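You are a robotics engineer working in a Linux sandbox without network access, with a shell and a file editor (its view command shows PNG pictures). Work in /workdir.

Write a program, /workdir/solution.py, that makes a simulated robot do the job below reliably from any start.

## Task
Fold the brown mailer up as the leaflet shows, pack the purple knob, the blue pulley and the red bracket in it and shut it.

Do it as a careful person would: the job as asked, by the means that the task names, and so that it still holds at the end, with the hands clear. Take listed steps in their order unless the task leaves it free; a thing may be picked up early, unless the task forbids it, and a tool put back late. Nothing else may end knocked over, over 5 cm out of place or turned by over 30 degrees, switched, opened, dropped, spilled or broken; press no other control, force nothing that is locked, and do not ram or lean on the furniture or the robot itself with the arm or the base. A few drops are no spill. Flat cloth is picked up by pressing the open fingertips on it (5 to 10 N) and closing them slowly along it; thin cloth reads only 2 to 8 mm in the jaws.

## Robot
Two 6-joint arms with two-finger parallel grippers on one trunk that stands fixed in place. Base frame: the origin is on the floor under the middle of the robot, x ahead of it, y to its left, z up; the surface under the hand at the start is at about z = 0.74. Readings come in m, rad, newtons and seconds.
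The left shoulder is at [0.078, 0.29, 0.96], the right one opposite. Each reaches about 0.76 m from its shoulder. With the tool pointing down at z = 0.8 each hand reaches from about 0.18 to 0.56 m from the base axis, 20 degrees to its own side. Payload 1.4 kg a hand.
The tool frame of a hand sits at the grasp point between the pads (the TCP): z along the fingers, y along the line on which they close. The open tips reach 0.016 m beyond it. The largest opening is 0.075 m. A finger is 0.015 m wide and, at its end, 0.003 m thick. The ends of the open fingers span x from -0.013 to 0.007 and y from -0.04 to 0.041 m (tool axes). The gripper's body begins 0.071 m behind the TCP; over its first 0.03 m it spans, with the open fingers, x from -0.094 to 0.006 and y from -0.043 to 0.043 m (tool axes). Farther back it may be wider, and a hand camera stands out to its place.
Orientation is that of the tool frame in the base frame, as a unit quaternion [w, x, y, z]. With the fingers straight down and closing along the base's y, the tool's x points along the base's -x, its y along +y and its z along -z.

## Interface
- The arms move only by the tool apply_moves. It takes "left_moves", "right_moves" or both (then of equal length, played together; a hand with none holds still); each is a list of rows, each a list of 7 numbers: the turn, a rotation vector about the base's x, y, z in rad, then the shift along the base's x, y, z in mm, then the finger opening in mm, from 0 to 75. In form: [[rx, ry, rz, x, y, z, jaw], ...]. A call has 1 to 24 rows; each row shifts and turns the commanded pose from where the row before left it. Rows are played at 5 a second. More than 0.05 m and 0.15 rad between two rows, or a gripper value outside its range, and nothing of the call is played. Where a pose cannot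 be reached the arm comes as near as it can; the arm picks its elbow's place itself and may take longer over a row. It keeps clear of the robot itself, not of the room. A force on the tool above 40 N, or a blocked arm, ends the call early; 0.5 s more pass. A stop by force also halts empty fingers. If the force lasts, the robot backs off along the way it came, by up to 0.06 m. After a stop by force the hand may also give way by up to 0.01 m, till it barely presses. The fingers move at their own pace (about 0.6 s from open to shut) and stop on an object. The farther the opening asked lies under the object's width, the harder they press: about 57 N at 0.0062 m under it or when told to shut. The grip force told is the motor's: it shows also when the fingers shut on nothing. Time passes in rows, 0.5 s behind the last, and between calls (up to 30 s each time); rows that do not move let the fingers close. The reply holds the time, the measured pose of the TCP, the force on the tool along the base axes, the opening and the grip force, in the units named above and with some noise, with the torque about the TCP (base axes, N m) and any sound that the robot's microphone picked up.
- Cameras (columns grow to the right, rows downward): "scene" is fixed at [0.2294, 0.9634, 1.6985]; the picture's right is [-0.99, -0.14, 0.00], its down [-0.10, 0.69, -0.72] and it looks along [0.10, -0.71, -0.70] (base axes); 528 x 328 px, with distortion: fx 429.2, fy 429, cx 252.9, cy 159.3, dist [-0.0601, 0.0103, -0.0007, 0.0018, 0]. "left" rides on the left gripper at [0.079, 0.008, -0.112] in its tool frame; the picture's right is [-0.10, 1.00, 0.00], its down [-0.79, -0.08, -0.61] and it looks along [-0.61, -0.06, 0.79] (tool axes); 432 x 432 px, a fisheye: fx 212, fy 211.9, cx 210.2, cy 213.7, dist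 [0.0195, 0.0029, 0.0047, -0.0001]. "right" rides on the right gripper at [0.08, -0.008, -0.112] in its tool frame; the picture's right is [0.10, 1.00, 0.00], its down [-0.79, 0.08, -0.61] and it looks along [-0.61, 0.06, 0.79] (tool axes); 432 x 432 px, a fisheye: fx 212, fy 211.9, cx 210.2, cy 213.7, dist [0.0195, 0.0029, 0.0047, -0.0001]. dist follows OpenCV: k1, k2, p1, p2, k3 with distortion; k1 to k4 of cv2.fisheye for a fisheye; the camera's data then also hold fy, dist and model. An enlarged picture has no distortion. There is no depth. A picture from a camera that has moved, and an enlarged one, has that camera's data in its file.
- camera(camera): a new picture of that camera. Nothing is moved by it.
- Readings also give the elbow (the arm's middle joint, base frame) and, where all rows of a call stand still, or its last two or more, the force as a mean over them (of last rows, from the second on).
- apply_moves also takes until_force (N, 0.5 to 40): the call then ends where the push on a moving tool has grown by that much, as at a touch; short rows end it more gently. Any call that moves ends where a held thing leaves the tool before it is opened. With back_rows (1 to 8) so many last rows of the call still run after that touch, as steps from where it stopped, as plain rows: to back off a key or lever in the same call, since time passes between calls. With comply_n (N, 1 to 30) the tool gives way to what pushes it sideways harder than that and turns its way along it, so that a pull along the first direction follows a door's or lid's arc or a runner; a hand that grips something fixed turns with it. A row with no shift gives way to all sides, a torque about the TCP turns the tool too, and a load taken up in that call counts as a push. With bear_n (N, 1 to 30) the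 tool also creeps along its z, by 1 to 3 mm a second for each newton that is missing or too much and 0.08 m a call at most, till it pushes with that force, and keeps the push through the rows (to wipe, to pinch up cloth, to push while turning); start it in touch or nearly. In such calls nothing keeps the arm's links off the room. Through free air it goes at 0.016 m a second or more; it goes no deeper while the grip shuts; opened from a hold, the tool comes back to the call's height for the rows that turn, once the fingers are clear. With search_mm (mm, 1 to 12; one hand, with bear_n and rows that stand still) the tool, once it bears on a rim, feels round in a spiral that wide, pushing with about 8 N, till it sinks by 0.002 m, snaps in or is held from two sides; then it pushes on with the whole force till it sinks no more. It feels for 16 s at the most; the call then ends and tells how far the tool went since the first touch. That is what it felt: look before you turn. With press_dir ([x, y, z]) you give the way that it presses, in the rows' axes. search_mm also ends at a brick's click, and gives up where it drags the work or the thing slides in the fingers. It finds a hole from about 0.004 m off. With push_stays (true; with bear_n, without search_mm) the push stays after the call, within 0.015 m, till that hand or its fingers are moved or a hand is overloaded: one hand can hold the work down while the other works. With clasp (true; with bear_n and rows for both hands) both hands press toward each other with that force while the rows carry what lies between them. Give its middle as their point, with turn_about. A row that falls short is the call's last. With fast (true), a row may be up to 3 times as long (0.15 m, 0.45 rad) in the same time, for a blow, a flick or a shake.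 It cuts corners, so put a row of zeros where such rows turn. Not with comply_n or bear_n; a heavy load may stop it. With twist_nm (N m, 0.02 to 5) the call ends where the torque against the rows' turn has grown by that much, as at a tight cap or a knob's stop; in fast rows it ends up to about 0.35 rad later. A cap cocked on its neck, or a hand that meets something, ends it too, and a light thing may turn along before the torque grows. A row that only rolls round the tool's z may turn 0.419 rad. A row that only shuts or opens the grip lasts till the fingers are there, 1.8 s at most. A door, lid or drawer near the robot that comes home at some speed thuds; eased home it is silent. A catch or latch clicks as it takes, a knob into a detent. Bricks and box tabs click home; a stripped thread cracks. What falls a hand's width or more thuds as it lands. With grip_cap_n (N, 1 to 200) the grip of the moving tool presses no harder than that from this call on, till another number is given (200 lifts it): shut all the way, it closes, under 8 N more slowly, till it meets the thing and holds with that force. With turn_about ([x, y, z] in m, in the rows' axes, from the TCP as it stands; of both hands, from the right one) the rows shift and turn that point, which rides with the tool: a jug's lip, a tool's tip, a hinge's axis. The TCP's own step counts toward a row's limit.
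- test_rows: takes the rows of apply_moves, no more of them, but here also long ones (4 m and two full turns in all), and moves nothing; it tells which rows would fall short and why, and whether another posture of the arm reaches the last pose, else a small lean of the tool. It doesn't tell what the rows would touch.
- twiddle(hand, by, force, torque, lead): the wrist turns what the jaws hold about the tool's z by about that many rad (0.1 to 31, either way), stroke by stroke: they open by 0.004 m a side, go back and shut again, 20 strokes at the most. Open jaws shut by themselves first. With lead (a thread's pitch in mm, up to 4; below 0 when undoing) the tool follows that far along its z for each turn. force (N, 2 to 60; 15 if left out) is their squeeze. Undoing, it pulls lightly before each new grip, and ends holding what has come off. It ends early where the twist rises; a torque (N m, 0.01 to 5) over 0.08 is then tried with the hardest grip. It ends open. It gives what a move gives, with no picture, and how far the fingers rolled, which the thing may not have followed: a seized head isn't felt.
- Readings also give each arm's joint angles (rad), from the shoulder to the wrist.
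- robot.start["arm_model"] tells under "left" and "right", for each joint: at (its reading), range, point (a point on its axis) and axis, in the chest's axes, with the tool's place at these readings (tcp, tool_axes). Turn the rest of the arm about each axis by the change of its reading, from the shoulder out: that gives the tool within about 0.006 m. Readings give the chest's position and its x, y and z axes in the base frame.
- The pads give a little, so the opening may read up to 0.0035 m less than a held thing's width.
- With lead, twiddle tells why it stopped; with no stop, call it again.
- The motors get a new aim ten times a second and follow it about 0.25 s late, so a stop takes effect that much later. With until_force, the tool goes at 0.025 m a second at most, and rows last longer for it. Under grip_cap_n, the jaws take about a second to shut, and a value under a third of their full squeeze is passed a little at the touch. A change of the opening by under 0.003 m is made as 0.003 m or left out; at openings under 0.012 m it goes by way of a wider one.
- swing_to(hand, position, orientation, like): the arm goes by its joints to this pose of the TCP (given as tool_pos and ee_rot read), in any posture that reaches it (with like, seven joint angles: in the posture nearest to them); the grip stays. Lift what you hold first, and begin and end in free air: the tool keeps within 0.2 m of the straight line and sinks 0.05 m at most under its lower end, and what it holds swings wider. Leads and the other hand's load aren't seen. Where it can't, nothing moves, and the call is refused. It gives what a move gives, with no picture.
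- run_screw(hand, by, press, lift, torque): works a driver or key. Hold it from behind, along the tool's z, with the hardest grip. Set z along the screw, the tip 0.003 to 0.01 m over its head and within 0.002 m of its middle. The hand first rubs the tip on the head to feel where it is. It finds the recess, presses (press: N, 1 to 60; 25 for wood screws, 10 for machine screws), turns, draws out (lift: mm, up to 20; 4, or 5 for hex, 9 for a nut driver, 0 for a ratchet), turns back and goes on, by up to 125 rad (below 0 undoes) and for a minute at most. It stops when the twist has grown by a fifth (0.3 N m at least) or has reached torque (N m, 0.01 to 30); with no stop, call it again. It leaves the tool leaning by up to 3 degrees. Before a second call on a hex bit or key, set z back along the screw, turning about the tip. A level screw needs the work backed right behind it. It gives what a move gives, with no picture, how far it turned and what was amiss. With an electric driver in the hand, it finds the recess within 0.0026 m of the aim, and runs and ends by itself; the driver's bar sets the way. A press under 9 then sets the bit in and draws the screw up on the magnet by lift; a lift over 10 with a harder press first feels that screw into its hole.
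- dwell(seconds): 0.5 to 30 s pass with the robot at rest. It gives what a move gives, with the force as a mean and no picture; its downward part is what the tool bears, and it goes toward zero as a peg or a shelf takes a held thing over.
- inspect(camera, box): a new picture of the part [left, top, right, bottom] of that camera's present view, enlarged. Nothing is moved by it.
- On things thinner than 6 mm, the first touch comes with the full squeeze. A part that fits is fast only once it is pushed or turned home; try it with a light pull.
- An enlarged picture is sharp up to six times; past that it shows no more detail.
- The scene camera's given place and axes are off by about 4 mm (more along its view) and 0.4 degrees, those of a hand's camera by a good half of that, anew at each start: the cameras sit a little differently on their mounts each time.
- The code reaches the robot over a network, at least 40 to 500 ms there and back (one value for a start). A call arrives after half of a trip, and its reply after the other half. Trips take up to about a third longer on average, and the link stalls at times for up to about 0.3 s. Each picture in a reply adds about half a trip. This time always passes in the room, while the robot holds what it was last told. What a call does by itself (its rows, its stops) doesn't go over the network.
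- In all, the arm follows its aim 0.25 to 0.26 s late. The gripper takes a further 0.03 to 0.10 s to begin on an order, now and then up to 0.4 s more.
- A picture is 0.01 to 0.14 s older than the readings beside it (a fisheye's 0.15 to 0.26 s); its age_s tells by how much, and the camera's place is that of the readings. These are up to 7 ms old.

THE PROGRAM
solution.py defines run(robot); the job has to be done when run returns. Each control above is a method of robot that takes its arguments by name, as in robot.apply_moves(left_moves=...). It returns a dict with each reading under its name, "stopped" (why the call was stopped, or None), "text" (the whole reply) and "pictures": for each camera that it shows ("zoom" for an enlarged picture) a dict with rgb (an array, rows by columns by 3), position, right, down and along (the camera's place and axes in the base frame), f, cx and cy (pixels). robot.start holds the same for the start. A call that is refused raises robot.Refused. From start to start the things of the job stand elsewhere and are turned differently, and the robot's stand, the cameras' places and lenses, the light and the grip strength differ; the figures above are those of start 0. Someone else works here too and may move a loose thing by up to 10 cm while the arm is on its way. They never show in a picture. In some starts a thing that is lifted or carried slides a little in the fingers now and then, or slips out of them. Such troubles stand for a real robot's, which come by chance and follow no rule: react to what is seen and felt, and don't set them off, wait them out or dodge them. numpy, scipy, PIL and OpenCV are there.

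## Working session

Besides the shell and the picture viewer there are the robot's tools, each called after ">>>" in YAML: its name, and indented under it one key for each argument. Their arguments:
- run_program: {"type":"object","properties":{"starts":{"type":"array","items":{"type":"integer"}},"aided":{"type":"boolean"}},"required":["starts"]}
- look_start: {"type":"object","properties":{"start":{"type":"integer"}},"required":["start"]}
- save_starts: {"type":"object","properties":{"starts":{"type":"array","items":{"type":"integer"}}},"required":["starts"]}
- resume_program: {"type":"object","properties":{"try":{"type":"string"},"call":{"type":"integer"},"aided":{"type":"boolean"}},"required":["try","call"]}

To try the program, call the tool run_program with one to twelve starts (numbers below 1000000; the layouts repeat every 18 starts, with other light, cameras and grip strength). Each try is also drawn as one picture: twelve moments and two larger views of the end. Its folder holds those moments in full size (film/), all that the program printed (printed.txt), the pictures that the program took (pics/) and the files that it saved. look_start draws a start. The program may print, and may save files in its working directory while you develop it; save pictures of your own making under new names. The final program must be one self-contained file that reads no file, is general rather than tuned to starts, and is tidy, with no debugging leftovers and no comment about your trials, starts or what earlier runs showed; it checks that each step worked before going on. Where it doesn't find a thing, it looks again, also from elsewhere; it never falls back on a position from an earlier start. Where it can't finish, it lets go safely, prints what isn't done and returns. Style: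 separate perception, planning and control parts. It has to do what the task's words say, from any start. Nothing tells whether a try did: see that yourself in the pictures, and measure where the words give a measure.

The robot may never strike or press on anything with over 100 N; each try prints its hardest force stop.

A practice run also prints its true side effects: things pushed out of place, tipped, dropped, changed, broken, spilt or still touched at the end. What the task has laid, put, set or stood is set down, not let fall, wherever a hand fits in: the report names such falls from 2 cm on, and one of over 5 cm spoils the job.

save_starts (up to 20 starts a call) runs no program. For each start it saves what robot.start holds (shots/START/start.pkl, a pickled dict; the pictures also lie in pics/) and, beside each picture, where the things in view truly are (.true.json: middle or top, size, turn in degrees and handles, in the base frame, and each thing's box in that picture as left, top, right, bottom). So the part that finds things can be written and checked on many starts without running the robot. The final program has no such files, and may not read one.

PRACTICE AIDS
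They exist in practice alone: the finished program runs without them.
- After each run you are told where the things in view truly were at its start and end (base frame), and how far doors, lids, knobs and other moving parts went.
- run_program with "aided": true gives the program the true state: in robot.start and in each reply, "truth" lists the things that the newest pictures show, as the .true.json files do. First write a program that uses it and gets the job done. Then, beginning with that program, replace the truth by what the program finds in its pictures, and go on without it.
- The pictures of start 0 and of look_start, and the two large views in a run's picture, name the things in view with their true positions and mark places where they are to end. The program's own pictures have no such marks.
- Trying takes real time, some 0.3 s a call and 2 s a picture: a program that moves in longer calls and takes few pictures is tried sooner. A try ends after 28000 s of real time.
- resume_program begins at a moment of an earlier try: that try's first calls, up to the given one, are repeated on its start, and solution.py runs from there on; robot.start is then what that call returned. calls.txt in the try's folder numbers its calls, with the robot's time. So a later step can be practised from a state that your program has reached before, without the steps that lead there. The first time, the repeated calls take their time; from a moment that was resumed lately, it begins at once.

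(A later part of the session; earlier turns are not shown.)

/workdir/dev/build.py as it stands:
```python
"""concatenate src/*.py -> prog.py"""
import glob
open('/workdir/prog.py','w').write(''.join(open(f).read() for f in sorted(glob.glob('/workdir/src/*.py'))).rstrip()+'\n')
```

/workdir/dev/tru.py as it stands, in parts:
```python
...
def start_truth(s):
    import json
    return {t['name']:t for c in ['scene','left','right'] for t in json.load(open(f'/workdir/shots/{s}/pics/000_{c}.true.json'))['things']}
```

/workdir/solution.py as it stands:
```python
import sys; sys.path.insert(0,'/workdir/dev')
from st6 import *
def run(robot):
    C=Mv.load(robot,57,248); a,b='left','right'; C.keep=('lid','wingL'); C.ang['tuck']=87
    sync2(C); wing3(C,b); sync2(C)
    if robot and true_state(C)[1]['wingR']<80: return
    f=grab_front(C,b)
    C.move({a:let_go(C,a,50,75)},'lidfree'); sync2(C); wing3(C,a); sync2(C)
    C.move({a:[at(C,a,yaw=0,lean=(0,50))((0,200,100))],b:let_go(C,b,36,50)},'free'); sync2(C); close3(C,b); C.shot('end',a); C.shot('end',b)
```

```bash
cd /workdir; cat dev/topv.py; python3 dev/topv.py 0 2 5 8 11 13 && ls -la view/a.png; for r in 043 052 054 055; do echo "=== $r"; cat runs/${r}_start13/solution.py; done 2>&1 | cut -c1-260; for r in 043 053 055 057 060; do echo "== $r"; cut -c1-170 runs/${r}_start13/log.txt | tail -42; done
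```

```text
from geo import *
import pickle,sys
ims=[]
for s in map(int,sys.argv[1:]):
    d=pickle.load(open(f'/workdir/shots/{s}/start.pkl','rb')); c=Cam(d['pictures']['scene'])
    X,Y=np.meshgrid(np.arange(800,60,-2.5),np.arange(750,-650,-2.5),indexing='ij')
    px=c.proj(np.stack([X,Y,X*0+TABLE],-1)).astype('f4'); im=cv2.remap(c.rgb[:,:,::-1].copy(),px[...,0],px[...,1],cv2.INTER_LINEAR)
    im=(255*(im/255)**0.75).astype(np.uint8)
    for x in range(100,800,100):
        for y in range(-600,800,100): cv2.circle(im,(int((750-y)/2.5),int((800-x)/2.5)),2 if y==0 or x==400 else 1,(0,255,255),-1)
    cv2.putText(im,str(s),(4,20),0,0.7,(0,255,255),2); ims.append(im)
while len(ims)%3: ims.append(ims[0]*0)
cv2.imwrite('/workdir/view/a.png',np.vstack([np.hstack(ims[i:i+3]) for i in range(0,len(ims),3)]))
-rw-r--r-- 1 agent agent 1093312 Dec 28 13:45 view/a.png
=== 043
import sys; sys.path.insert(0,'/workdir/dev')
from st4 import *
def run(robot):
    C=Mv.load(robot,40,46); g=Wing(C,'left',181); g.dv=4.6; back_crease(C,g); front_tilt(C,g); f=front_pinch(C,g)
    C.ang=dict(front=85,back=81); C.move({'right':[f(85,push=(0,0,-12))]}); sync(C,f); ears(C,'left'); sync(C); nudge(C,'left'); sync(C); flap(C,'left',f,u=-24)
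=== 052
import sys; sys.path.insert(0,'/workdir/dev')
from st5 import *
def run(robot):
    C=Mv.load(robot,51,171); sync(C); h,o='left','right'; C.ang.update(back=87.8,front=86.5,topL=83,innerL=97)
    H=grab_wall(C,h); C.move({h:[H(0,10)]})
    ears2(C,o); full(C,'ears','R')
    side(C,o,H); press_top(C,o)
=== 054
import sys; sys.path.insert(0,'/workdir/dev')
from st6 import *
def run(robot):
    C=Mv.load(robot,53,213); a,b='left','right'; C.ang.update(back=88.5,front=88.7,lid=0,topR=83,innerR=97)
    C.move({b:[at(C,b,yaw=-30,lean=(0,30))((-80,190,140))]},'away'); sync(C); H=Rigid(C,a); G=pose(None,[372,0,TABLE])
    C.move({a:[H(B=pose(None,[0,0,3])@C.B),H(B=pose(None,[0,0,3])@G),H(B=G)]},'placed'); C.B=G
    C.move({a:let_go(C,a)},'free'); sync(C)
    k=lid_hold(C,a)
    tuck(C,b); wing(C,b)
    f=grab_front(C,b)
    C.move({a:[k(0,0),k(0,50),k(0,50),k(75,50)]},'lidfree'); sync(C); wing(C,a)
    backstop(C,a)
    C.move({b:let_go(C,b,36,50)},'free'); close(C,b); C.snap('end'); C.shot('end',b)
=== 055
import sys; sys.path.insert(0,'/workdir/dev')
from st6 import *
def run(robot):
    C=Mv.load(robot,54,221); a,b='left','right'; C.keep=('lid','wingL'); G=C.arm[a].goal
    sync2(C); tuck(C,b); sync2(C); wing(C,b); sync2(C)
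    f=grab_front(C,b)
    C.move({a:let_go(C,a,50,75)},'lidfree'); sync2(C); wing(C,a); sync2(C)
    backstop(C,a)
    C.move({b:let_go(C,b,36,50)},'free'); sync2(C); close(C,b); C.snap('end'); C.shot('end',b)
== 043
[57 t96] tilt l:e(0,3,-6) F(4,1,1) w2.2 back=69 wingL=0 box(9,24,24) tilt10
[57 t96] air 7.835857023791781 [[  0.993  -0.117   0.013  12.129]
 [  0.118   0.987  -0.106   1.154]
 [ -0.001   0.107   0.994 103.974]
 [  0.      0.      0.      1.   ]]
[58 t100] pre r:e(-3,2,-6) F(1,1,3)  box(0,-1,0) tilt10
[60 t102] fork r:e(1,-1,-2) F(-3,1,1)  box(0,-1,0) tilt10
[62 t105] pinch r:e(4,0,6) F(0,1,-0) w2.5 front=7 wingL=-2 back=82 box(9,-3,1) tilt31
[62 t105] front grip [-94.1  52.8   0.7] [0.9 1.2 0.2]
[63 t110] down l:e(-0,-1,0) F(3,0,2) w2.2 r:e(2,2,1) F(0,-1,3) w2.5 front=90 back=79 wingL=3 bearR=-1 box(-15,-29,-24) 
[65 t111] press r:e(2,1,0) F(-2,-1,9) w2.5  box(0,2,0) 
[67 t113] free l:e(1,1,2) F(-5,-2,0)  box(0,2,0) 
[67 t113] front grip [-94.1  52.8   2.3] [-0.1  0.3 -0.1]
[69 t115] placed r:e(1,1,0) F(-2,0,11) w2.5  box(0,2,0) 
[72 t116] front grip [-94.   53.3   2.2] [-0.6  0.3  0.1]
[74 t122] f0 l:e(-2,2,-2) F(-1,2,2) front=85 box(-0,-0,0) 
[76 t125] f100 l:e(-5,1,-2) F(0,1,1) fearL=98 box(3,-2,-2) 
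[78 t129] fover l:e(-5,2,-2) F(2,2,0) fearL=165 box(3,-2,-2) 
[80 t131] foff l:e(1,-1,0) F(-1,-1,-3) fearL=92 box(3,-2,-2) 
[82 t134] b0 l:e(-2,-0,-1) F(-2,1,1)  box(3,-2,-2) 
[84 t140] b100 l:e(4,-5,5) F(3,-1,-1) back=77 bearL=102 box(3,-2,-2) 
[86 t144] bover l:e(6,-1,4) F(0,1,-0) back=72 bearL=151 box(3,-2,-2) 
[88 t146] boff l:e(-2,0,-1) F(2,-2,-2) bearL=84 box(3,-2,-2) 
[90 t151] n0 l:e(-3,-1,-4) F(6,-1,-0)  box(-0,-0,-0) 
[92 t154] nudge l:e(-3,-1,-2) F(4,2,-2) back=92 lid=4 wingL=17 box(-0,-0,-0) 
[94 t156] noff l:e(-0,1,1) F(-3,-1,1) back=82 wingL=10 box(-0,-0,-0) 
[95 t159] lift l:e(-4,-3,-1) F(0,0,1) r:e(4,2,2) F(-0,-1,-1) w2.5 front=60 back=75 box(-0,1,-0) tilt25
[96 t160] under l:e(-3,-1,-0) F(3,1,-0)  box(-0,1,-0) tilt25
[98 t162] down l:e(-5,2,-3) F(3,2,-3) r:e(2,1,0) F(0,0,14) w2.5 front=85 outerL=17 topL=8 innerL=7 box(3,1,-0) 
[100 t166] up l:e(-0,-1,2) F(2,2,-2) bearL=88 outerL=84 box(3,1,-0) 
[103 t169] t68 l:e(-3,-3,0) F(0,-0,4) r:e(3,0,0) F(-3,-0,12) w2.5 front=89 bearL=95 outerL=88 topL=62 innerL=14 box(3,1,-0) 
[105 t171] t90 l:e(-3,-3,-0) F(-4,3,4) bearL=98 outerL=90 topL=55 innerL=41 box(3,1,-0) 
[108 t173] i32 l:e(-2,2,4) F(-3,3,5) bearL=94 topL=41 innerL=82 box(4,1,-0) 
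[110 t175] i62 l:e(-1,-0,13) F(-3,5,9) w32.2 bearL=90 topL=33 innerL=108 box(4,1,-0) 
[113 t179] shut l:e(1,-1,19) F(-3,0,12) w16.1 back=79 topL=44 innerL=119 box(4,1,-0) 
[113 t179] t_grip_force: 54.9
right_joint angles: [0.581, 0.536, 0.0, 1.953, 0.553, 1.243, -0.89]
right_elbow: [0.1889, -0.2149, 1.1869]
left joints allow a turn about the tool's z of: [2.793, -1.396]
chest position: [-0.0003, -0.0, 0.9601]
chest axes: [[1.0, 0.0, 0.0004], [0.0, 1.0, 0.0], [-0.0004, 0.0, 1.0]]
[116 t181] open l:e(3,-6,9) F(-0,-1,3) innerL=108 box(4,1,-0) 
== 053
[201 t326] low r:e(7,1,0) F(-0,0,8) innerR=58 box(1,3,0) 
[201 t326]   > low front=87.2 back=88.1 lid=0.7 bearR=89.5 fearR=89.4 outerR=88.9 topR=98.1 innerR=57.5 []
[201 t326]    in [-17.1  67.7   5.3] out [-17.2 101.8   4.8] 0.0
[203 t328] shut r:e(7,4,-1) F(2,2,-1) w8.4 outerR=90 topR=71 innerR=109 box(-0,4,0) 
[203 t328]   > shut front=87.2 back=87.6 lid=0.4 bearR=89.6 fearR=89.6 outerR=89.9 topR=71.1 innerR=109.1 []
[203 t328]    in [-16.5  92.1   5.8] out [-16.4 100.5   5.7] 55.1
[205 t330] shut r:e(7,4,-1) F(2,2,0) w8.4  box(-0,4,0) 
[205 t330]   > shut front=87.2 back=87.6 lid=0.4 bearR=89.6 fearR=89.6 outerR=89.9 topR=71.1 innerR=109.0 []
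[205 t330]    in [-16.5  92.1   5.8] out [-16.4 100.5   5.7] 55.0
[207 t332] open r:e(4,-3,-2) F(-1,-0,-1) topR=77 innerR=102 box(-0,5,0) 
[207 t332]   > open front=87.2 back=87.5 lid=0.5 bearR=89.5 fearR=89.5 outerR=89.6 topR=77.1 innerR=102.0 []
[207 t332]    in [-24.7  88.5  69.5] out [-24.7 118.   69.4] 0.1
[209 t336] pre r:e(3,-1,-3) F(-2,-1,-0)  box(-0,5,0) 
[209 t336]   > pre front=87.2 back=87.5 lid=0.5 bearR=89.5 fearR=89.5 outerR=89.6 topR=77.9 innerR=101.3 []
[209 t336]    in [ -7.3 100.4  78.2] out [ -7.3 100.4  78.2] 42.7
[211 t340] !!  {'heard': 'click, click'}
[211 t340] press r:e(-0,-2,-1) F(-3,-1,20) front=89 topR=83 innerR=96 box(-0,5,0) 
[211 t340]   > press front=88.6 back=88.7 lid=0.1 bearR=89.6 fearR=89.6 outerR=89.9 topR=82.8 innerR=96.4 ['heard: click, click']
[211 t340]    in [ -5.5 101.3  60.8] out [ -5.5 101.3  60.8] 42.3
[213 t342] off r:e(2,-1,-2) F(-3,-2,-1)  box(-0,5,0) 
[213 t342]   > off front=88.7 back=88.4 lid=0.7 bearR=89.5 fearR=89.5 outerR=89.5 topR=82.8 innerR=96.4 []
[213 t342]    in [ -8.2 100.1  83.9] out [ -8.2 100.1  83.9] 42.1
== 055
[231 t372] tover r:e(26,-4,15) F(-1,-3,4) r(2,-5,-2) tuck=25 box(-2,2,-2) 
[231 t372]   > over back=91.3 lid=3.9 tuck=24.7 wingL=2.6 wingR=1.4 [-2.0, 2.0, 0.0] [-0.0, -0.0, -2.0]
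[232 t379]   > over back=91.3 lid=3.9 tuck=24.8 wingL=2.7 wingR=1.4 [-2.0, 2.0, 0.0] [-0.0, -0.0, -2.0]
[234 t382] toff r:e(12,4,5) F(5,2,-0) r(2,-3,-1) tuck=16 box(-4,0,-2) 
[234 t382]   > off back=91.3 lid=2.8 tuck=16.3 wingL=2.6 wingR=1.4 [-5.0, 0.0, 1.0] [-0.0, -0.0, -2.0]
[236 t384] w0 r:e(0,-0,-3) F(1,-1,1) tuck=11 box(2,-2,1) 
[238 t387] w120 r:e(4,1,-0) F(3,-2,-2) lid=1 wingR=121 box(0,-1,1) 
[238 t387]   > 120 back=91.2 lid=1.3 tuck=11.1 wingL=2.2 wingR=121.1 [1.0, -1.0, 1.0] [-0.0, -0.0, 1.0]
[240 t390] wover r:e(8,-3,-1) F(-3,-3,1) wingR=162 box(1,-1,2) 
[240 t390]   > over back=91.0 lid=1.4 tuck=11.1 wingL=2.0 wingR=162.2 [1.0, -1.0, 0.0] [-0.0, -0.0, 2.0]
[241 t397]   > over back=91.0 lid=1.4 tuck=11.1 wingL=2.0 wingR=162.2 [1.0, -1.0, 0.0] [-0.0, -0.0, 2.0]
[243 t399] woff r:e(5,-2,-3) F(2,0,-2) wingR=95 box(1,-1,2) 
[243 t399]   > off back=90.9 lid=1.4 tuck=11.1 wingL=2.0 wingR=94.6 [1.0, -1.0, 0.0] [-0.0, -0.0, 2.0]
[247 t409] ffork r:e(-2,-5,-6) F(-2,-2,1)  box(0,-0,0) 
[249 t412] fgrab r:e(1,-5,-6) F(-1,-1,8) w2.2  box(0,-0,0) 
[251 t415] lidfree l:e(-1,-1,-2) F(-2,-1,-1)  box(0,-0,0) 
[253 t417] w0 l:e(-1,-1,3) F(2,3,0)  box(0,-0,0) 
[255 t421] w120 l:e(-0,-2,-0) F(3,2,0) lid=-2 wingL=119 box(0,-0,0) 
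[255 t421]   > 120 back=90.1 lid=-1.6 tuck=11.1 wingL=119.0 wingR=94.6 [0.0, -0.0, 0.0] [0.0, -0.0, -0.0]
[257 t423] wover l:e(4,4,1) F(-3,2,1) lid=1 wingL=160 box(0,-0,-1) 
[257 t423]   > over back=90.0 lid=1.0 tuck=11.1 wingL=160.5 wingR=94.6 [0.0, -0.0, 0.0] [0.0, -0.0, -0.0]
[258 t430]   > over back=90.0 lid=1.1 tuck=11.1 wingL=160.5 wingR=94.6 [1.0, -0.0, 0.0] [0.0, -0.0, -0.0]
[260 t432] woff l:e(1,-1,3) F(-1,-1,-0) wingL=95 box(0,-0,-1) 
[260 t432]   > off back=90.0 lid=-1.5 tuck=11.1 wingL=95.1 wingR=94.6 [1.0, -1.0, 0.0] [0.0, -0.0, -0.0]
[264 t440] stop l:e(1,1,-0) F(4,1,-1) lid=-1 box(-0,0,-0) 
[265 t443] free r:e(2,0,-1) F(-1,1,-2)  box(-0,0,-0) 
[266 t446] c0 r:e(-0,-3,-4) F(-2,-0,-1) tuck=9 box(-1,-17,14) 
[266 t446]   > c0 back=90.1 lid=0.1 tuck=9.3 wingL=95.0 wingR=94.5 [-1.0, -17.0, 0.0] [-0.0, -0.0, 14.0]
[268 t450] c38 r:e(-11,-4,-13) F(7,4,-0) r(-2,3,1) lid=3 tuck=12 box(-92,-38,20) tilt3
[268 t450]   > c38 back=91.3 lid=3.4 tuck=11.7 wingL=94.9 wingR=94.5 [-91.0, -37.0, 2.0] [-0.0, -3.0, 20.0]
[270 t452] c53 r:e(43,5,6) F(-5,-2,-0) r(2,-8,-1) lid=1 box(-100,-41,20) 
[270 t452]   > c53 back=91.3 lid=1.4 tuck=11.6 wingL=94.9 wingR=94.5 [-99.0, -41.0, 0.0] [-0.0, 0.0, 19.0]
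[272 t454] c71 r:e(43,5,24) F(2,3,-0) r(3,-8,-3) lid=5 box(-111,-43,20) tilt1
[272 t454]   > c71 back=91.3 lid=4.6 tuck=11.6 wingL=94.9 wingR=94.4 [-110.0, -43.0, 1.0] [-0.0, -1.0, 19.0]
[274 t456] rel r:e(0,-8,-11) F(-3,-1,-0) r(-2,1,0) lid=2 box(-131,-49,17) tilt11
[274 t456]   > rel back=91.3 lid=1.8 tuck=11.6 wingL=94.9 wingR=94.4 [-131.0, -49.0, 1.0] [-1.0, -11.0, 16.0]
[276 t459] shut r:e(-14,-30,-40) F(-0,-1,1) r(-7,3,-0) front=-51 box(-165,-49,4) tilt23
[276 t459]   > shut back=91.0 lid=1.2 tuck=11.6 wingL=94.8 wingR=94.3 [-165.0, -49.0, -12.0] [1.0, -23.0, 4.0]
[277 t464]   > held back=90.7 lid=1.2 tuck=11.6 wingL=94.8 wingR=94.3 [-165.0, -49.0, -12.0] [1.0, -23.0, 4.0]
[278 t467] up r:e(3,-2,-3) F(1,-1,-3) front=-54 box(-165,-49,4) tilt23
[278 t467]   > up back=90.7 lid=1.1 tuck=11.6 wingL=94.7 wingR=94.2 [-165.0, -49.0, -12.0] [1.0, -23.0, 4.0]
[279 t473]   > free back=90.6 lid=1.1 tuck=11.5 wingL=94.7 wingR=94.2 [-165.0, -49.0, -13.0] [1.0, -24.0, 4.0]
== 057
[227 t368] t0 r:e(3,-2,-8) F(7,1,1) back=90 lid=3 wingL=1 box(-0,0,-1) 
[229 t369] t16 r:e(0,-3,-8) F(9,0,2) tuck=6 box(-1,1,-2) 
[229 t369]     tuck 6 lid 94 d 32 z -1 f [0.1 0.  3.8] trim [-0.1  0.1  0.8] 0.1
[231 t371] t32 r:e(4,-3,-5) F(7,-2,3) tuck=11 box(-3,2,-2) 
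[231 t371]     tuck 11 lid 94 d 31 z -0 f [-0.7  0.6  5.3] trim [-0.5  0.4  1.2] 0.0
[233 t372] t48 r:e(8,-4,2) F(11,-0,7) tuck=14 box(-4,2,-3) 
[233 t372]     tuck 14 lid 95 d 31 z 0 f [-3.1  1.7  7.2] trim [-1.2  1.2  0.9] 0.0
[235 t373] t64 r:e(8,-3,4) F(3,-4,8) tuck=30 box(-4,2,-3) 
[235 t373]     tuck 30 lid 95 d 27 z 1 f [-3.6  2.2  9.1] trim [-1.8  1.7  0.3] 0.1
[237 t375] t80 r:e(2,-1,-6) F(-0,-2,8) tuck=85 box(-4,2,-3) 
[237 t375]     tuck 85 lid 95 d 26 z -1 f [3.3 1.2 7.3] trim [-2.1  1.5  1.3] 0.1
[239 t376] t96 r:e(8,-0,-8) F(-4,-4,6) tuck=121 box(-4,2,-3) 
[239 t376]     tuck 121 lid 95 d 24 z -3 f [5.3 0.7 5. ] trim [-3.   1.1  2.7] 0.1
[241 t378] t110 r:e(0,-5,-25) F(1,1,4) r(-3,1,-0) tuck=136 box(-0,0,-1) 
[241 t378]     tuck 136 lid 94 d 50 z -2 f [ 1.1 -1.2  1.8] trim [-3.4  0.4  6.6] 0.7
[243 t379] t122 r:e(7,-5,-17) F(-6,-3,-1) r(-2,-1,-1) w38.1 tuck=142 box(2,-1,0) tilt1
[243 t379]     tuck 142 lid 93 d 46 z -1 f [-1.9 -0.9  1.5] trim [-4.2  0.2  9.2] 1.2
[245 t381] t132 r:e(13,-2,-8) F(-12,-2,-1) r(-1,-2,-1) w31.0 tuck=148 box(4,-2,1) tilt1
[245 t381]     tuck 148 lid 93 d 40 z -1 f [-3.9 -0.9  1.2] trim [-5.6 -0.  10.7] 2.0
[246 t387]   > over back=90.5 lid=1.8 tuck=146.7 wingL=0.6 wingR=1.3 [4.0, -1.0, 1.0] [-0.0, 1.0, 2.0]
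[248 t390] toff r:e(3,-2,-4) F(4,2,0) tuck=87 box(3,-1,0) 
[248 t390]   > off back=90.4 lid=1.6 tuck=87.2 wingL=0.6 wingR=1.3 [3.0, -0.0, 0.0] [0.0, -0.0, 1.0]
== 060
[258 t401] wover r:e(0,-3,-3) F(-3,-2,1) l:e(-2,3,-6) F(-0,-0,5) w2.2 wingR=162 box(-0,1,-0) 
[258 t401]   > wover back=90.9 lid=2.1 tuck=87.2 wingL=1.5 wingR=161.5 [-1.0, 1.0, 1.0] [0.0, -0.0, -1.0]
[261 t410] woff r:e(5,-1,-2) F(4,-2,-2) l:e(-2,3,-6) F(-1,-0,5) w2.2 wingL=1 wingR=96 box(-0,1,-0) 
[261 t410]   > woff back=90.7 lid=2.0 tuck=87.2 wingL=1.4 wingR=95.5 [-0.0, 1.0, 0.0] [-0.0, -0.0, -1.0]
[265 t420] ffork r:e(2,-1,-4) F(-1,-2,2)  box(0,-0,0) 
[267 t423] fgrab r:e(1,-2,-4) F(0,-0,11) w2.2  box(0,-0,0) 
[269 t426] lidfree l:e(-1,-0,0) F(-0,-1,-1) wingL=4 box(0,-0,0) 
[271 t428] w0 l:e(-2,-1,2) F(4,1,-0)  box(-0,-0,0) 
[273 t430] w44 l:e(-8,-2,-3) F(5,4,-2) r:e(2,-1,-4) F(-3,-3,9) w2.2 front=91 lid=6 wingL=41 back=93 box(1,1,0) tilt1
[273 t430]   > w44 back=91.2 lid=6.3 tuck=87.2 wingL=41.4 wingR=95.5 [1.0, 1.0, 2.0] [-0.0, -2.0, 0.0]
[275 t432] w86 l:e(-5,-4,0) F(3,3,0) r:e(1,-0,-4) F(-2,-3,9) w2.2 lid=1 wingL=92 back=91 box(1,1,0) 
[275 t432]   > w86 back=90.8 lid=1.4 tuck=87.2 wingL=91.5 wingR=95.5 [1.0, 0.0, 1.0] [0.0, -1.0, 0.0]
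[277 t434] w120 l:e(-0,-1,1) F(3,2,-2) r:e(1,-1,-4) F(-0,-3,9) w2.2 lid=-1 wingL=118 box(1,1,0) 
[277 t434]   > w120 back=90.0 lid=-1.2 tuck=87.2 wingL=118.0 wingR=95.5 [1.0, 0.0, 0.0] [0.0, -0.0, -0.0]
[279 t436] wover l:e(2,5,1) F(-2,4,1) r:e(3,-3,-4) F(-1,-0,9) w2.2 lid=2 wingL=159 back=89 box(1,-0,-1) 
[279 t436]   > wover back=90.1 lid=1.9 tuck=87.1 wingL=159.1 wingR=95.5 [1.0, -0.0, 0.0] [-0.0, -0.0, -0.0]
[282 t445] woff l:e(0,0,3) F(3,1,-1) r:e(3,-3,-4) F(-2,-1,9) w2.2 lid=-1 wingL=94 box(2,-0,-1) 
[282 t445]   > woff back=89.9 lid=-1.0 tuck=87.1 wingL=94.3 wingR=95.5 [2.0, -0.0, 0.0] [0.0, -0.0, -0.0]
[283 t449] free l:e(-5,0,-1) F(3,-0,-1) r:e(1,-1,-2) F(-2,-0,-1)  box(0,-0,-0) 
[284 t452] c0 r:e(1,-4,-5) F(-7,-3,-3)  box(0,0,-0) 
[284 t452]   > c0 back=89.9 lid=-1.0 tuck=87.1 wingL=94.3 wingR=95.5 [0.0, 0.0, 0.0] [0.0, -0.0, -0.0]
[284 t452] J [32, 32, 32]
[286 t454] caged r:e(-1,-5,-16) F(-1,-2,2) lid=4 tuck=150 box(-1,-0,-0) 
[286 t454]   > caged back=90.0 lid=4.4 tuck=150.4 wingL=94.3 wingR=95.4 [-0.0, 0.0, 0.0] [-0.0, -0.0, -0.0]
[286 t454] J [32, 30, 25]
[288 t457] c36 r:e(17,-5,-0) F(4,3,5) r(-1,-3,-1) w29.5 lid=20 tuck=148 back=91 box(-4,1,-0) 
[288 t457]   > c36 back=91.2 lid=19.9 tuck=148.4 wingL=94.3 wingR=95.4 [-3.0, 1.0, 0.0] [0.0, -0.0, -0.0]
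[288 t457] J [25, 27, 28]
[290 t460] c76 r:e(10,1,7) F(-2,-2,6) r(0,-2,-0) w31.9 lid=68 tuck=146 box(-1,4,-1) 
[290 t460]   > c76 back=91.2 lid=67.9 tuck=146.3 wingL=94.2 wingR=95.4 [-1.0, 4.0, 0.0] [-0.0, -0.0, -1.0]
[290 t460] J [29, 30, 32, 34]
[292 t463] rel r:e(13,1,-2) F(-2,-1,2) r(0,-2,0) lid=73 tuck=102 box(-8,4,-1) 
[292 t463]   > rel back=91.1 lid=72.7 tuck=101.8 wingL=94.2 wingR=95.4 [-8.0, 4.0, -0.0] [0.0, -0.0, -1.0]
[292 t463] J [50, 62]
[294 t465] shut r:e(13,-1,-3) F(-1,-1,17) r(-1,-3,0) front=89 lid=91 tuck=93 box(-8,4,-1) 
[294 t465]   > shut back=91.0 lid=91.0 tuck=92.6 wingL=94.2 wingR=95.4 [-8.0, 4.0, -0.0] [-0.0, -0.0, -1.0]
[294 t465] J [62, 62, 62, 62, 62]
[295 t471]   > held back=91.0 lid=91.0 tuck=92.5 wingL=94.2 wingR=95.4 [-8.0, 4.0, -0.0] [-0.0, -0.0, -1.0]
[296 t474] up r:e(4,-1,-2) F(0,-0,-2)  box(-9,4,-1) 
[296 t474]   > up back=91.0 lid=91.0 tuck=91.7 wingL=94.2 wingR=95.4 [-9.0, 4.0, -0.0] [0.0, -0.0, -1.0]
[296 t474] J [62, 62]
[297 t479]   > free back=91.0 lid=91.0 tuck=91.7 wingL=94.2 wingR=95.4 [-9.0, 4.0, -0.0] [0.0, -0.0, -1.0]
```

View /workdir/view/a.png

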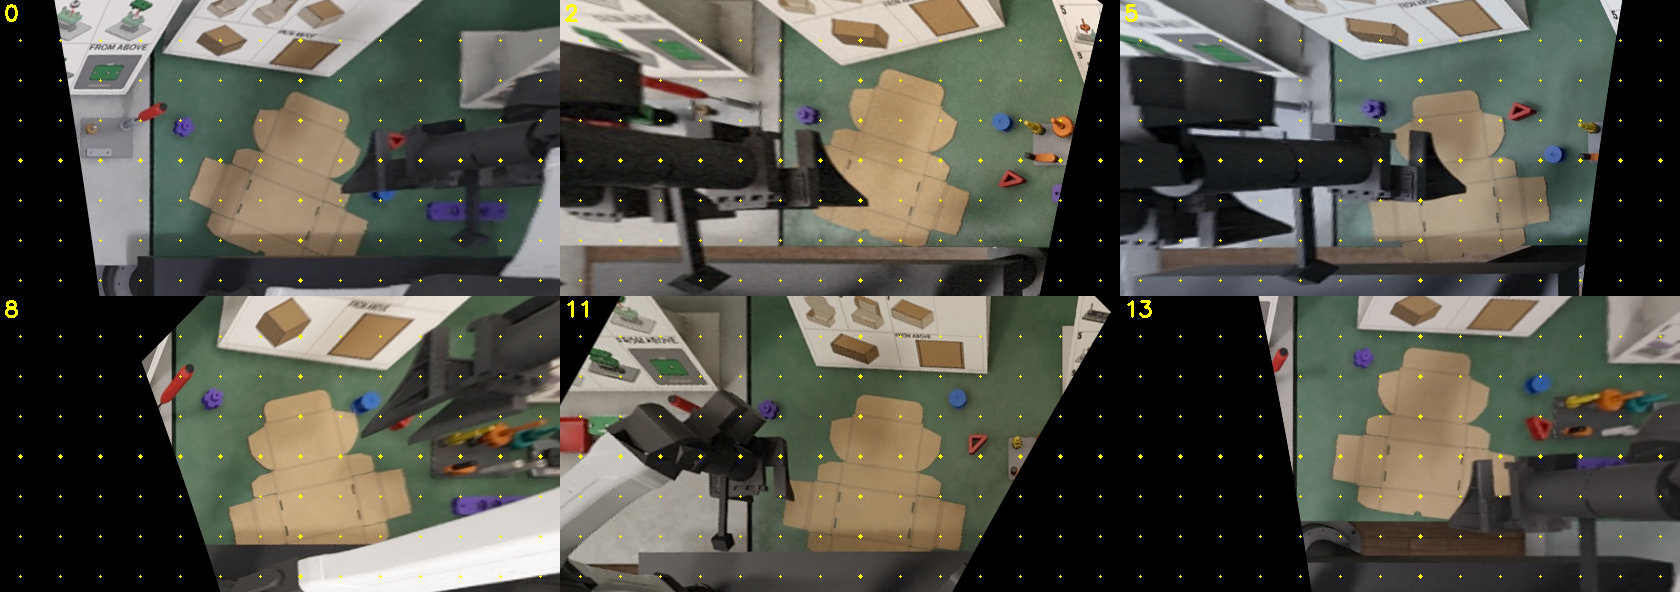

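```bash
cd /workdir
python3 - <<'E'
import sys; sys.path.insert(0,'dev')
from tru import *
t=start_truth(13)
for k,v in t.items():
    if 'mailer ' in k: continue
    print(k,{a:b for a,b in v.items() if a not in('name','box')})
E
cat dev/body.py; grep -n "def \|^class " dev/geo.py
```

```text
brown mailer {'centre': [0.369, -0.002, 0.741], 'size': [0.196, 0.123, 0.003], 'yaw': -97.0, 'tilt': 0, 'foot_top_z': [0.74, 0.743]}
purple knob {'centre': [0.638, 0.151, 0.75], 'size': [0.044, 0.046, 0.02], 'yaw': -125.0, 'tilt': 0, 'foot_top_z': [0.74, 0.76]}
blue pulley {'centre': [0.572, -0.274, 0.75], 'size': [0.042, 0.042, 0.02], 'yaw': 41.0, 'tilt': 0, 'foot_top_z': [0.74, 0.759]}
red bracket {'centre': [0.464, -0.272, 0.75], 'size': [0.044, 0.044, 0.02], 'yaw': 70.0, 'tilt': 0, 'foot_top_z': [0.74, 0.76]}
bearing plate {'centre': [0.37, -0.47, 0.744], 'size': [0.188, 0.044, 0.009], 'yaw': -90.0, 'tilt': 0, 'foot_top_z': [0.74, 0.749]}
spacer tube {'centre': [0.456, -0.45, 0.763], 'size': [0.016, 0.016, 0.04], 'yaw': -90.0, 'tilt': 0, 'foot_top_z': [0.743, 0.783]}
from geo import *
def _box(x,y,z,step=14):
    g=[np.linspace(a,b,max(2,int(np.ceil((b-a)/step))+1)) for a,b in (x,y,z)]
    P=np.stack(np.meshgrid(*g,indexing='ij'),-1); m=np.ones(P.shape[:3],bool); m[1:-1,1:-1,1:-1]=False
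    return P[m]
def _tube(a,b,r,step=16):
    a,b=np.array(a,float),np.array(b,float); d=unit(b-a); e=unit(np.cross(d,[0.31,0.57,0.76])); f=np.cross(d,e)
    t=np.linspace(0,2*np.pi,max(6,int(2*np.pi*r/step)),endpoint=False); ring=r*(np.cos(t)[:,None]*e+np.sin(t)[:,None]*f)
    n=max(2,int(np.linalg.norm(b-a)/step)+2)
    return np.concatenate([(np.linspace(a,b,n)[:,None]+ring).reshape(-1,3),[a,b]])
def _finger():
    z=np.array([16,8,0,-10,-20,-30,-41,-47,-60.]); back=np.array([-7,-15,-23,-32,-42,-52,-70,-92,-92.]); th=np.array([2.5,4,5.5,9,13,18,22,24,24])
    return np.array([(x,y,zz) for zz,b,t in zip(z,back,th) for x in np.linspace(b,5,int((5-b)/10)+2) for y in (0,t)])
FINGER=_finger()
PALM=np.concatenate([_box((-96,8),(-45,45),(-96,-71)),_tube((-44,0,-96),(-44,0,-196),30),_box((-14,75),(-14,14),(-128,-116)),_box((66,98),(-24,24),(-138,-100))])
RAIL=_box((-92,6),(-46,36),(-71,-61),20)
def hand_points(jaw):
    f=np.concatenate([FINGER,RAIL])+[0,jaw/2,0]
    return np.concatenate([f,f*[1,-1,1],PALM])
def arm_points(kin,q):
    T,p,a=kin.chain(q); W=app(T,[-44,0,-166]); d=unit(p[4]-W)
    return np.concatenate([_tube(W+20*d,W+85*d,31,22),_tube(p[3]-35*a[3],p[3]+35*a[3],33,22),_tube(p[3],W+45*d,25,22),_tube(p[2],p[3],33,30),_tube(p[2]-45*a[2],p[2]+45*a[2],40,30),_tube(p[1],p[2],35,30)])
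6:def rotv(v): return Rot.from_rotvec(np.asarray(v,float)).as_matrix()
7:def vec(R): return Rot.from_matrix(R).as_rotvec()
8:def rx(d): return rotv([np.radians(d),0,0])
9:def ry(d): return rotv([0,np.radians(d),0])
10:def rz(d): return rotv([0,0,np.radians(d)])
11:def pose(R=None,p=(0,0,0)):
16:def inv(T): return pose(T[:3,:3].T,-T[:3,:3].T@T[:3,3])
17:def app(T,P): return np.asarray(P,float)@T[:3,:3].T+T[:3,3]
18:def unit(v):
20:def about(p,axis,ang):
22:def quat(q): return Rot.from_quat([q[1],q[2],q[3],q[0]]).as_matrix()
23:def tool_read(r,h): return pose(quat(r[h+'_ee_rot']),1000*np.array(r[h+'_tool_pos']))
25:class Cam:
26:    def __init__(s,p):
31:    def proj_cam(s,X):
43:    def proj(s,P,T=None): return s.proj_cam(app(inv(s.T if T is None else T),P))
44:    def rays(s,px):
56:    def on_plane(s,px,z,T=None):
62:def _panels():
85:def panel_poses(ang):
91:def truth_box(things):
96:def outline_samples(step=6):
110:class Kin:
111:    def __init__(s,model,chest=(0,0,960)):
117:    def chain(s,q):
123:    def fk(s,q): return s.chain(q)[0]
124:    def jac(s,q):
127:    def ik(s,T,q=None,it=40,rng=None,at=(0,0,16.)):
```

```bash
cd /workdir; python3 - <<'E'
import sys; sys.path.insert(0,'dev')
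from tru import *
for s in range(18):
    t=start_truth(s); m=t['brown mailer']
    short=lambda k:k.split()[-1][:5]
    print(s,f"({1000*m['centre'][0]:.0f},{1000*m['centre'][1]:.0f},{(m['yaw']+180)%180-90:.0f})",' '.join(f"{short(k)}({1000*v['centre'][0]:.0f},{1000*v['centre'][1]:.0f},{v['yaw']:.0f})" for k,v in t.items() if 'mailer' not in k)[:230])
E
python3 dev/topv.py 1 3 4 6 7 9 10 12 14 15 16 17
```

```text
0 (273,50,-21) knob(479,291,9) pulle(318,-201,-165) brack(453,-226,-50) crank(356,-310,90) pinio(426,-296,-90)
1 (350,-34,-13) knob(526,186,-100) pulle(433,-296,-69) brack(284,-303,160) crank(356,-410,90) pinio(426,-396,-90)
2 (334,-41,-17) knob(512,137,-25) pulle(494,-355,173) brack(346,-380,149)
3 (389,52,-17) knob(637,262,110) pulle(462,-197,-128) brack(375,-237,-28)
4 (320,-10,19) knob(521,238,-118) pulle(534,-234,15) brack(287,-295,56) crank(356,-360,90) pinio(426,-346,-90)
5 (279,-103,7) knob(529,101,-85) pulle(413,-350,91) brack(512,-269,156)
6 (303,69,1) knob(469,276,-79) pulle(396,-212,-71) brack(497,-188,-152)
7 (306,-10,-26) knob(511,165,126) pulle(425,-283,157) brack(344,-264,-168) pinio(426,-396,-90) crank(356,-410,90) gear(426,-466,-90)
8 (262,-45,12) knob(536,225,-166) pulle(521,-147,-118) brack(489,-226,-36) crank(356,-360,90) pinio(426,-346,-90)
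9 (329,55,-23) knob(509,237,167) pulle(555,-232,-51) brack(389,-203,54) plate(320,-420,-90) tube(406,-400,-90) gear(476,-448,-90)
10 (277,174,5) knob(406,378,-165) pulle(563,-15,131) brack(371,-174,1) crank(356,-260,90)
11 (253,-44,-8) knob(511,213,32) pulle(536,-252,-135) brack(425,-301,-179) plate(270,-520,-90) tube(356,-552,-90) crank(356,-410,90)
12 (355,-9,37) knob(619,214,-129) pulle(280,-224,66) brack(534,-237,-96) crank(356,-360,90)
13 (369,-2,-7) knob(638,151,-125) pulle(572,-274,41) brack(464,-272,70) plate(370,-470,-90) tube(456,-450,-90)
14 (327,101,-8) knob(488,296,-76) pulle(379,-214,84) brack(459,-208,30)
15 (252,252,18) knob(203,532,65) pulle(420,90,65) brack(350,-79,15)
16 (286,96,-21) knob(506,277,40) pulle(436,-224,-147) brack(216,-187,-112)
17 (374,-89,2) knob(559,200,-150) pulle(263,-311,73) brack(521,-280,109)
```

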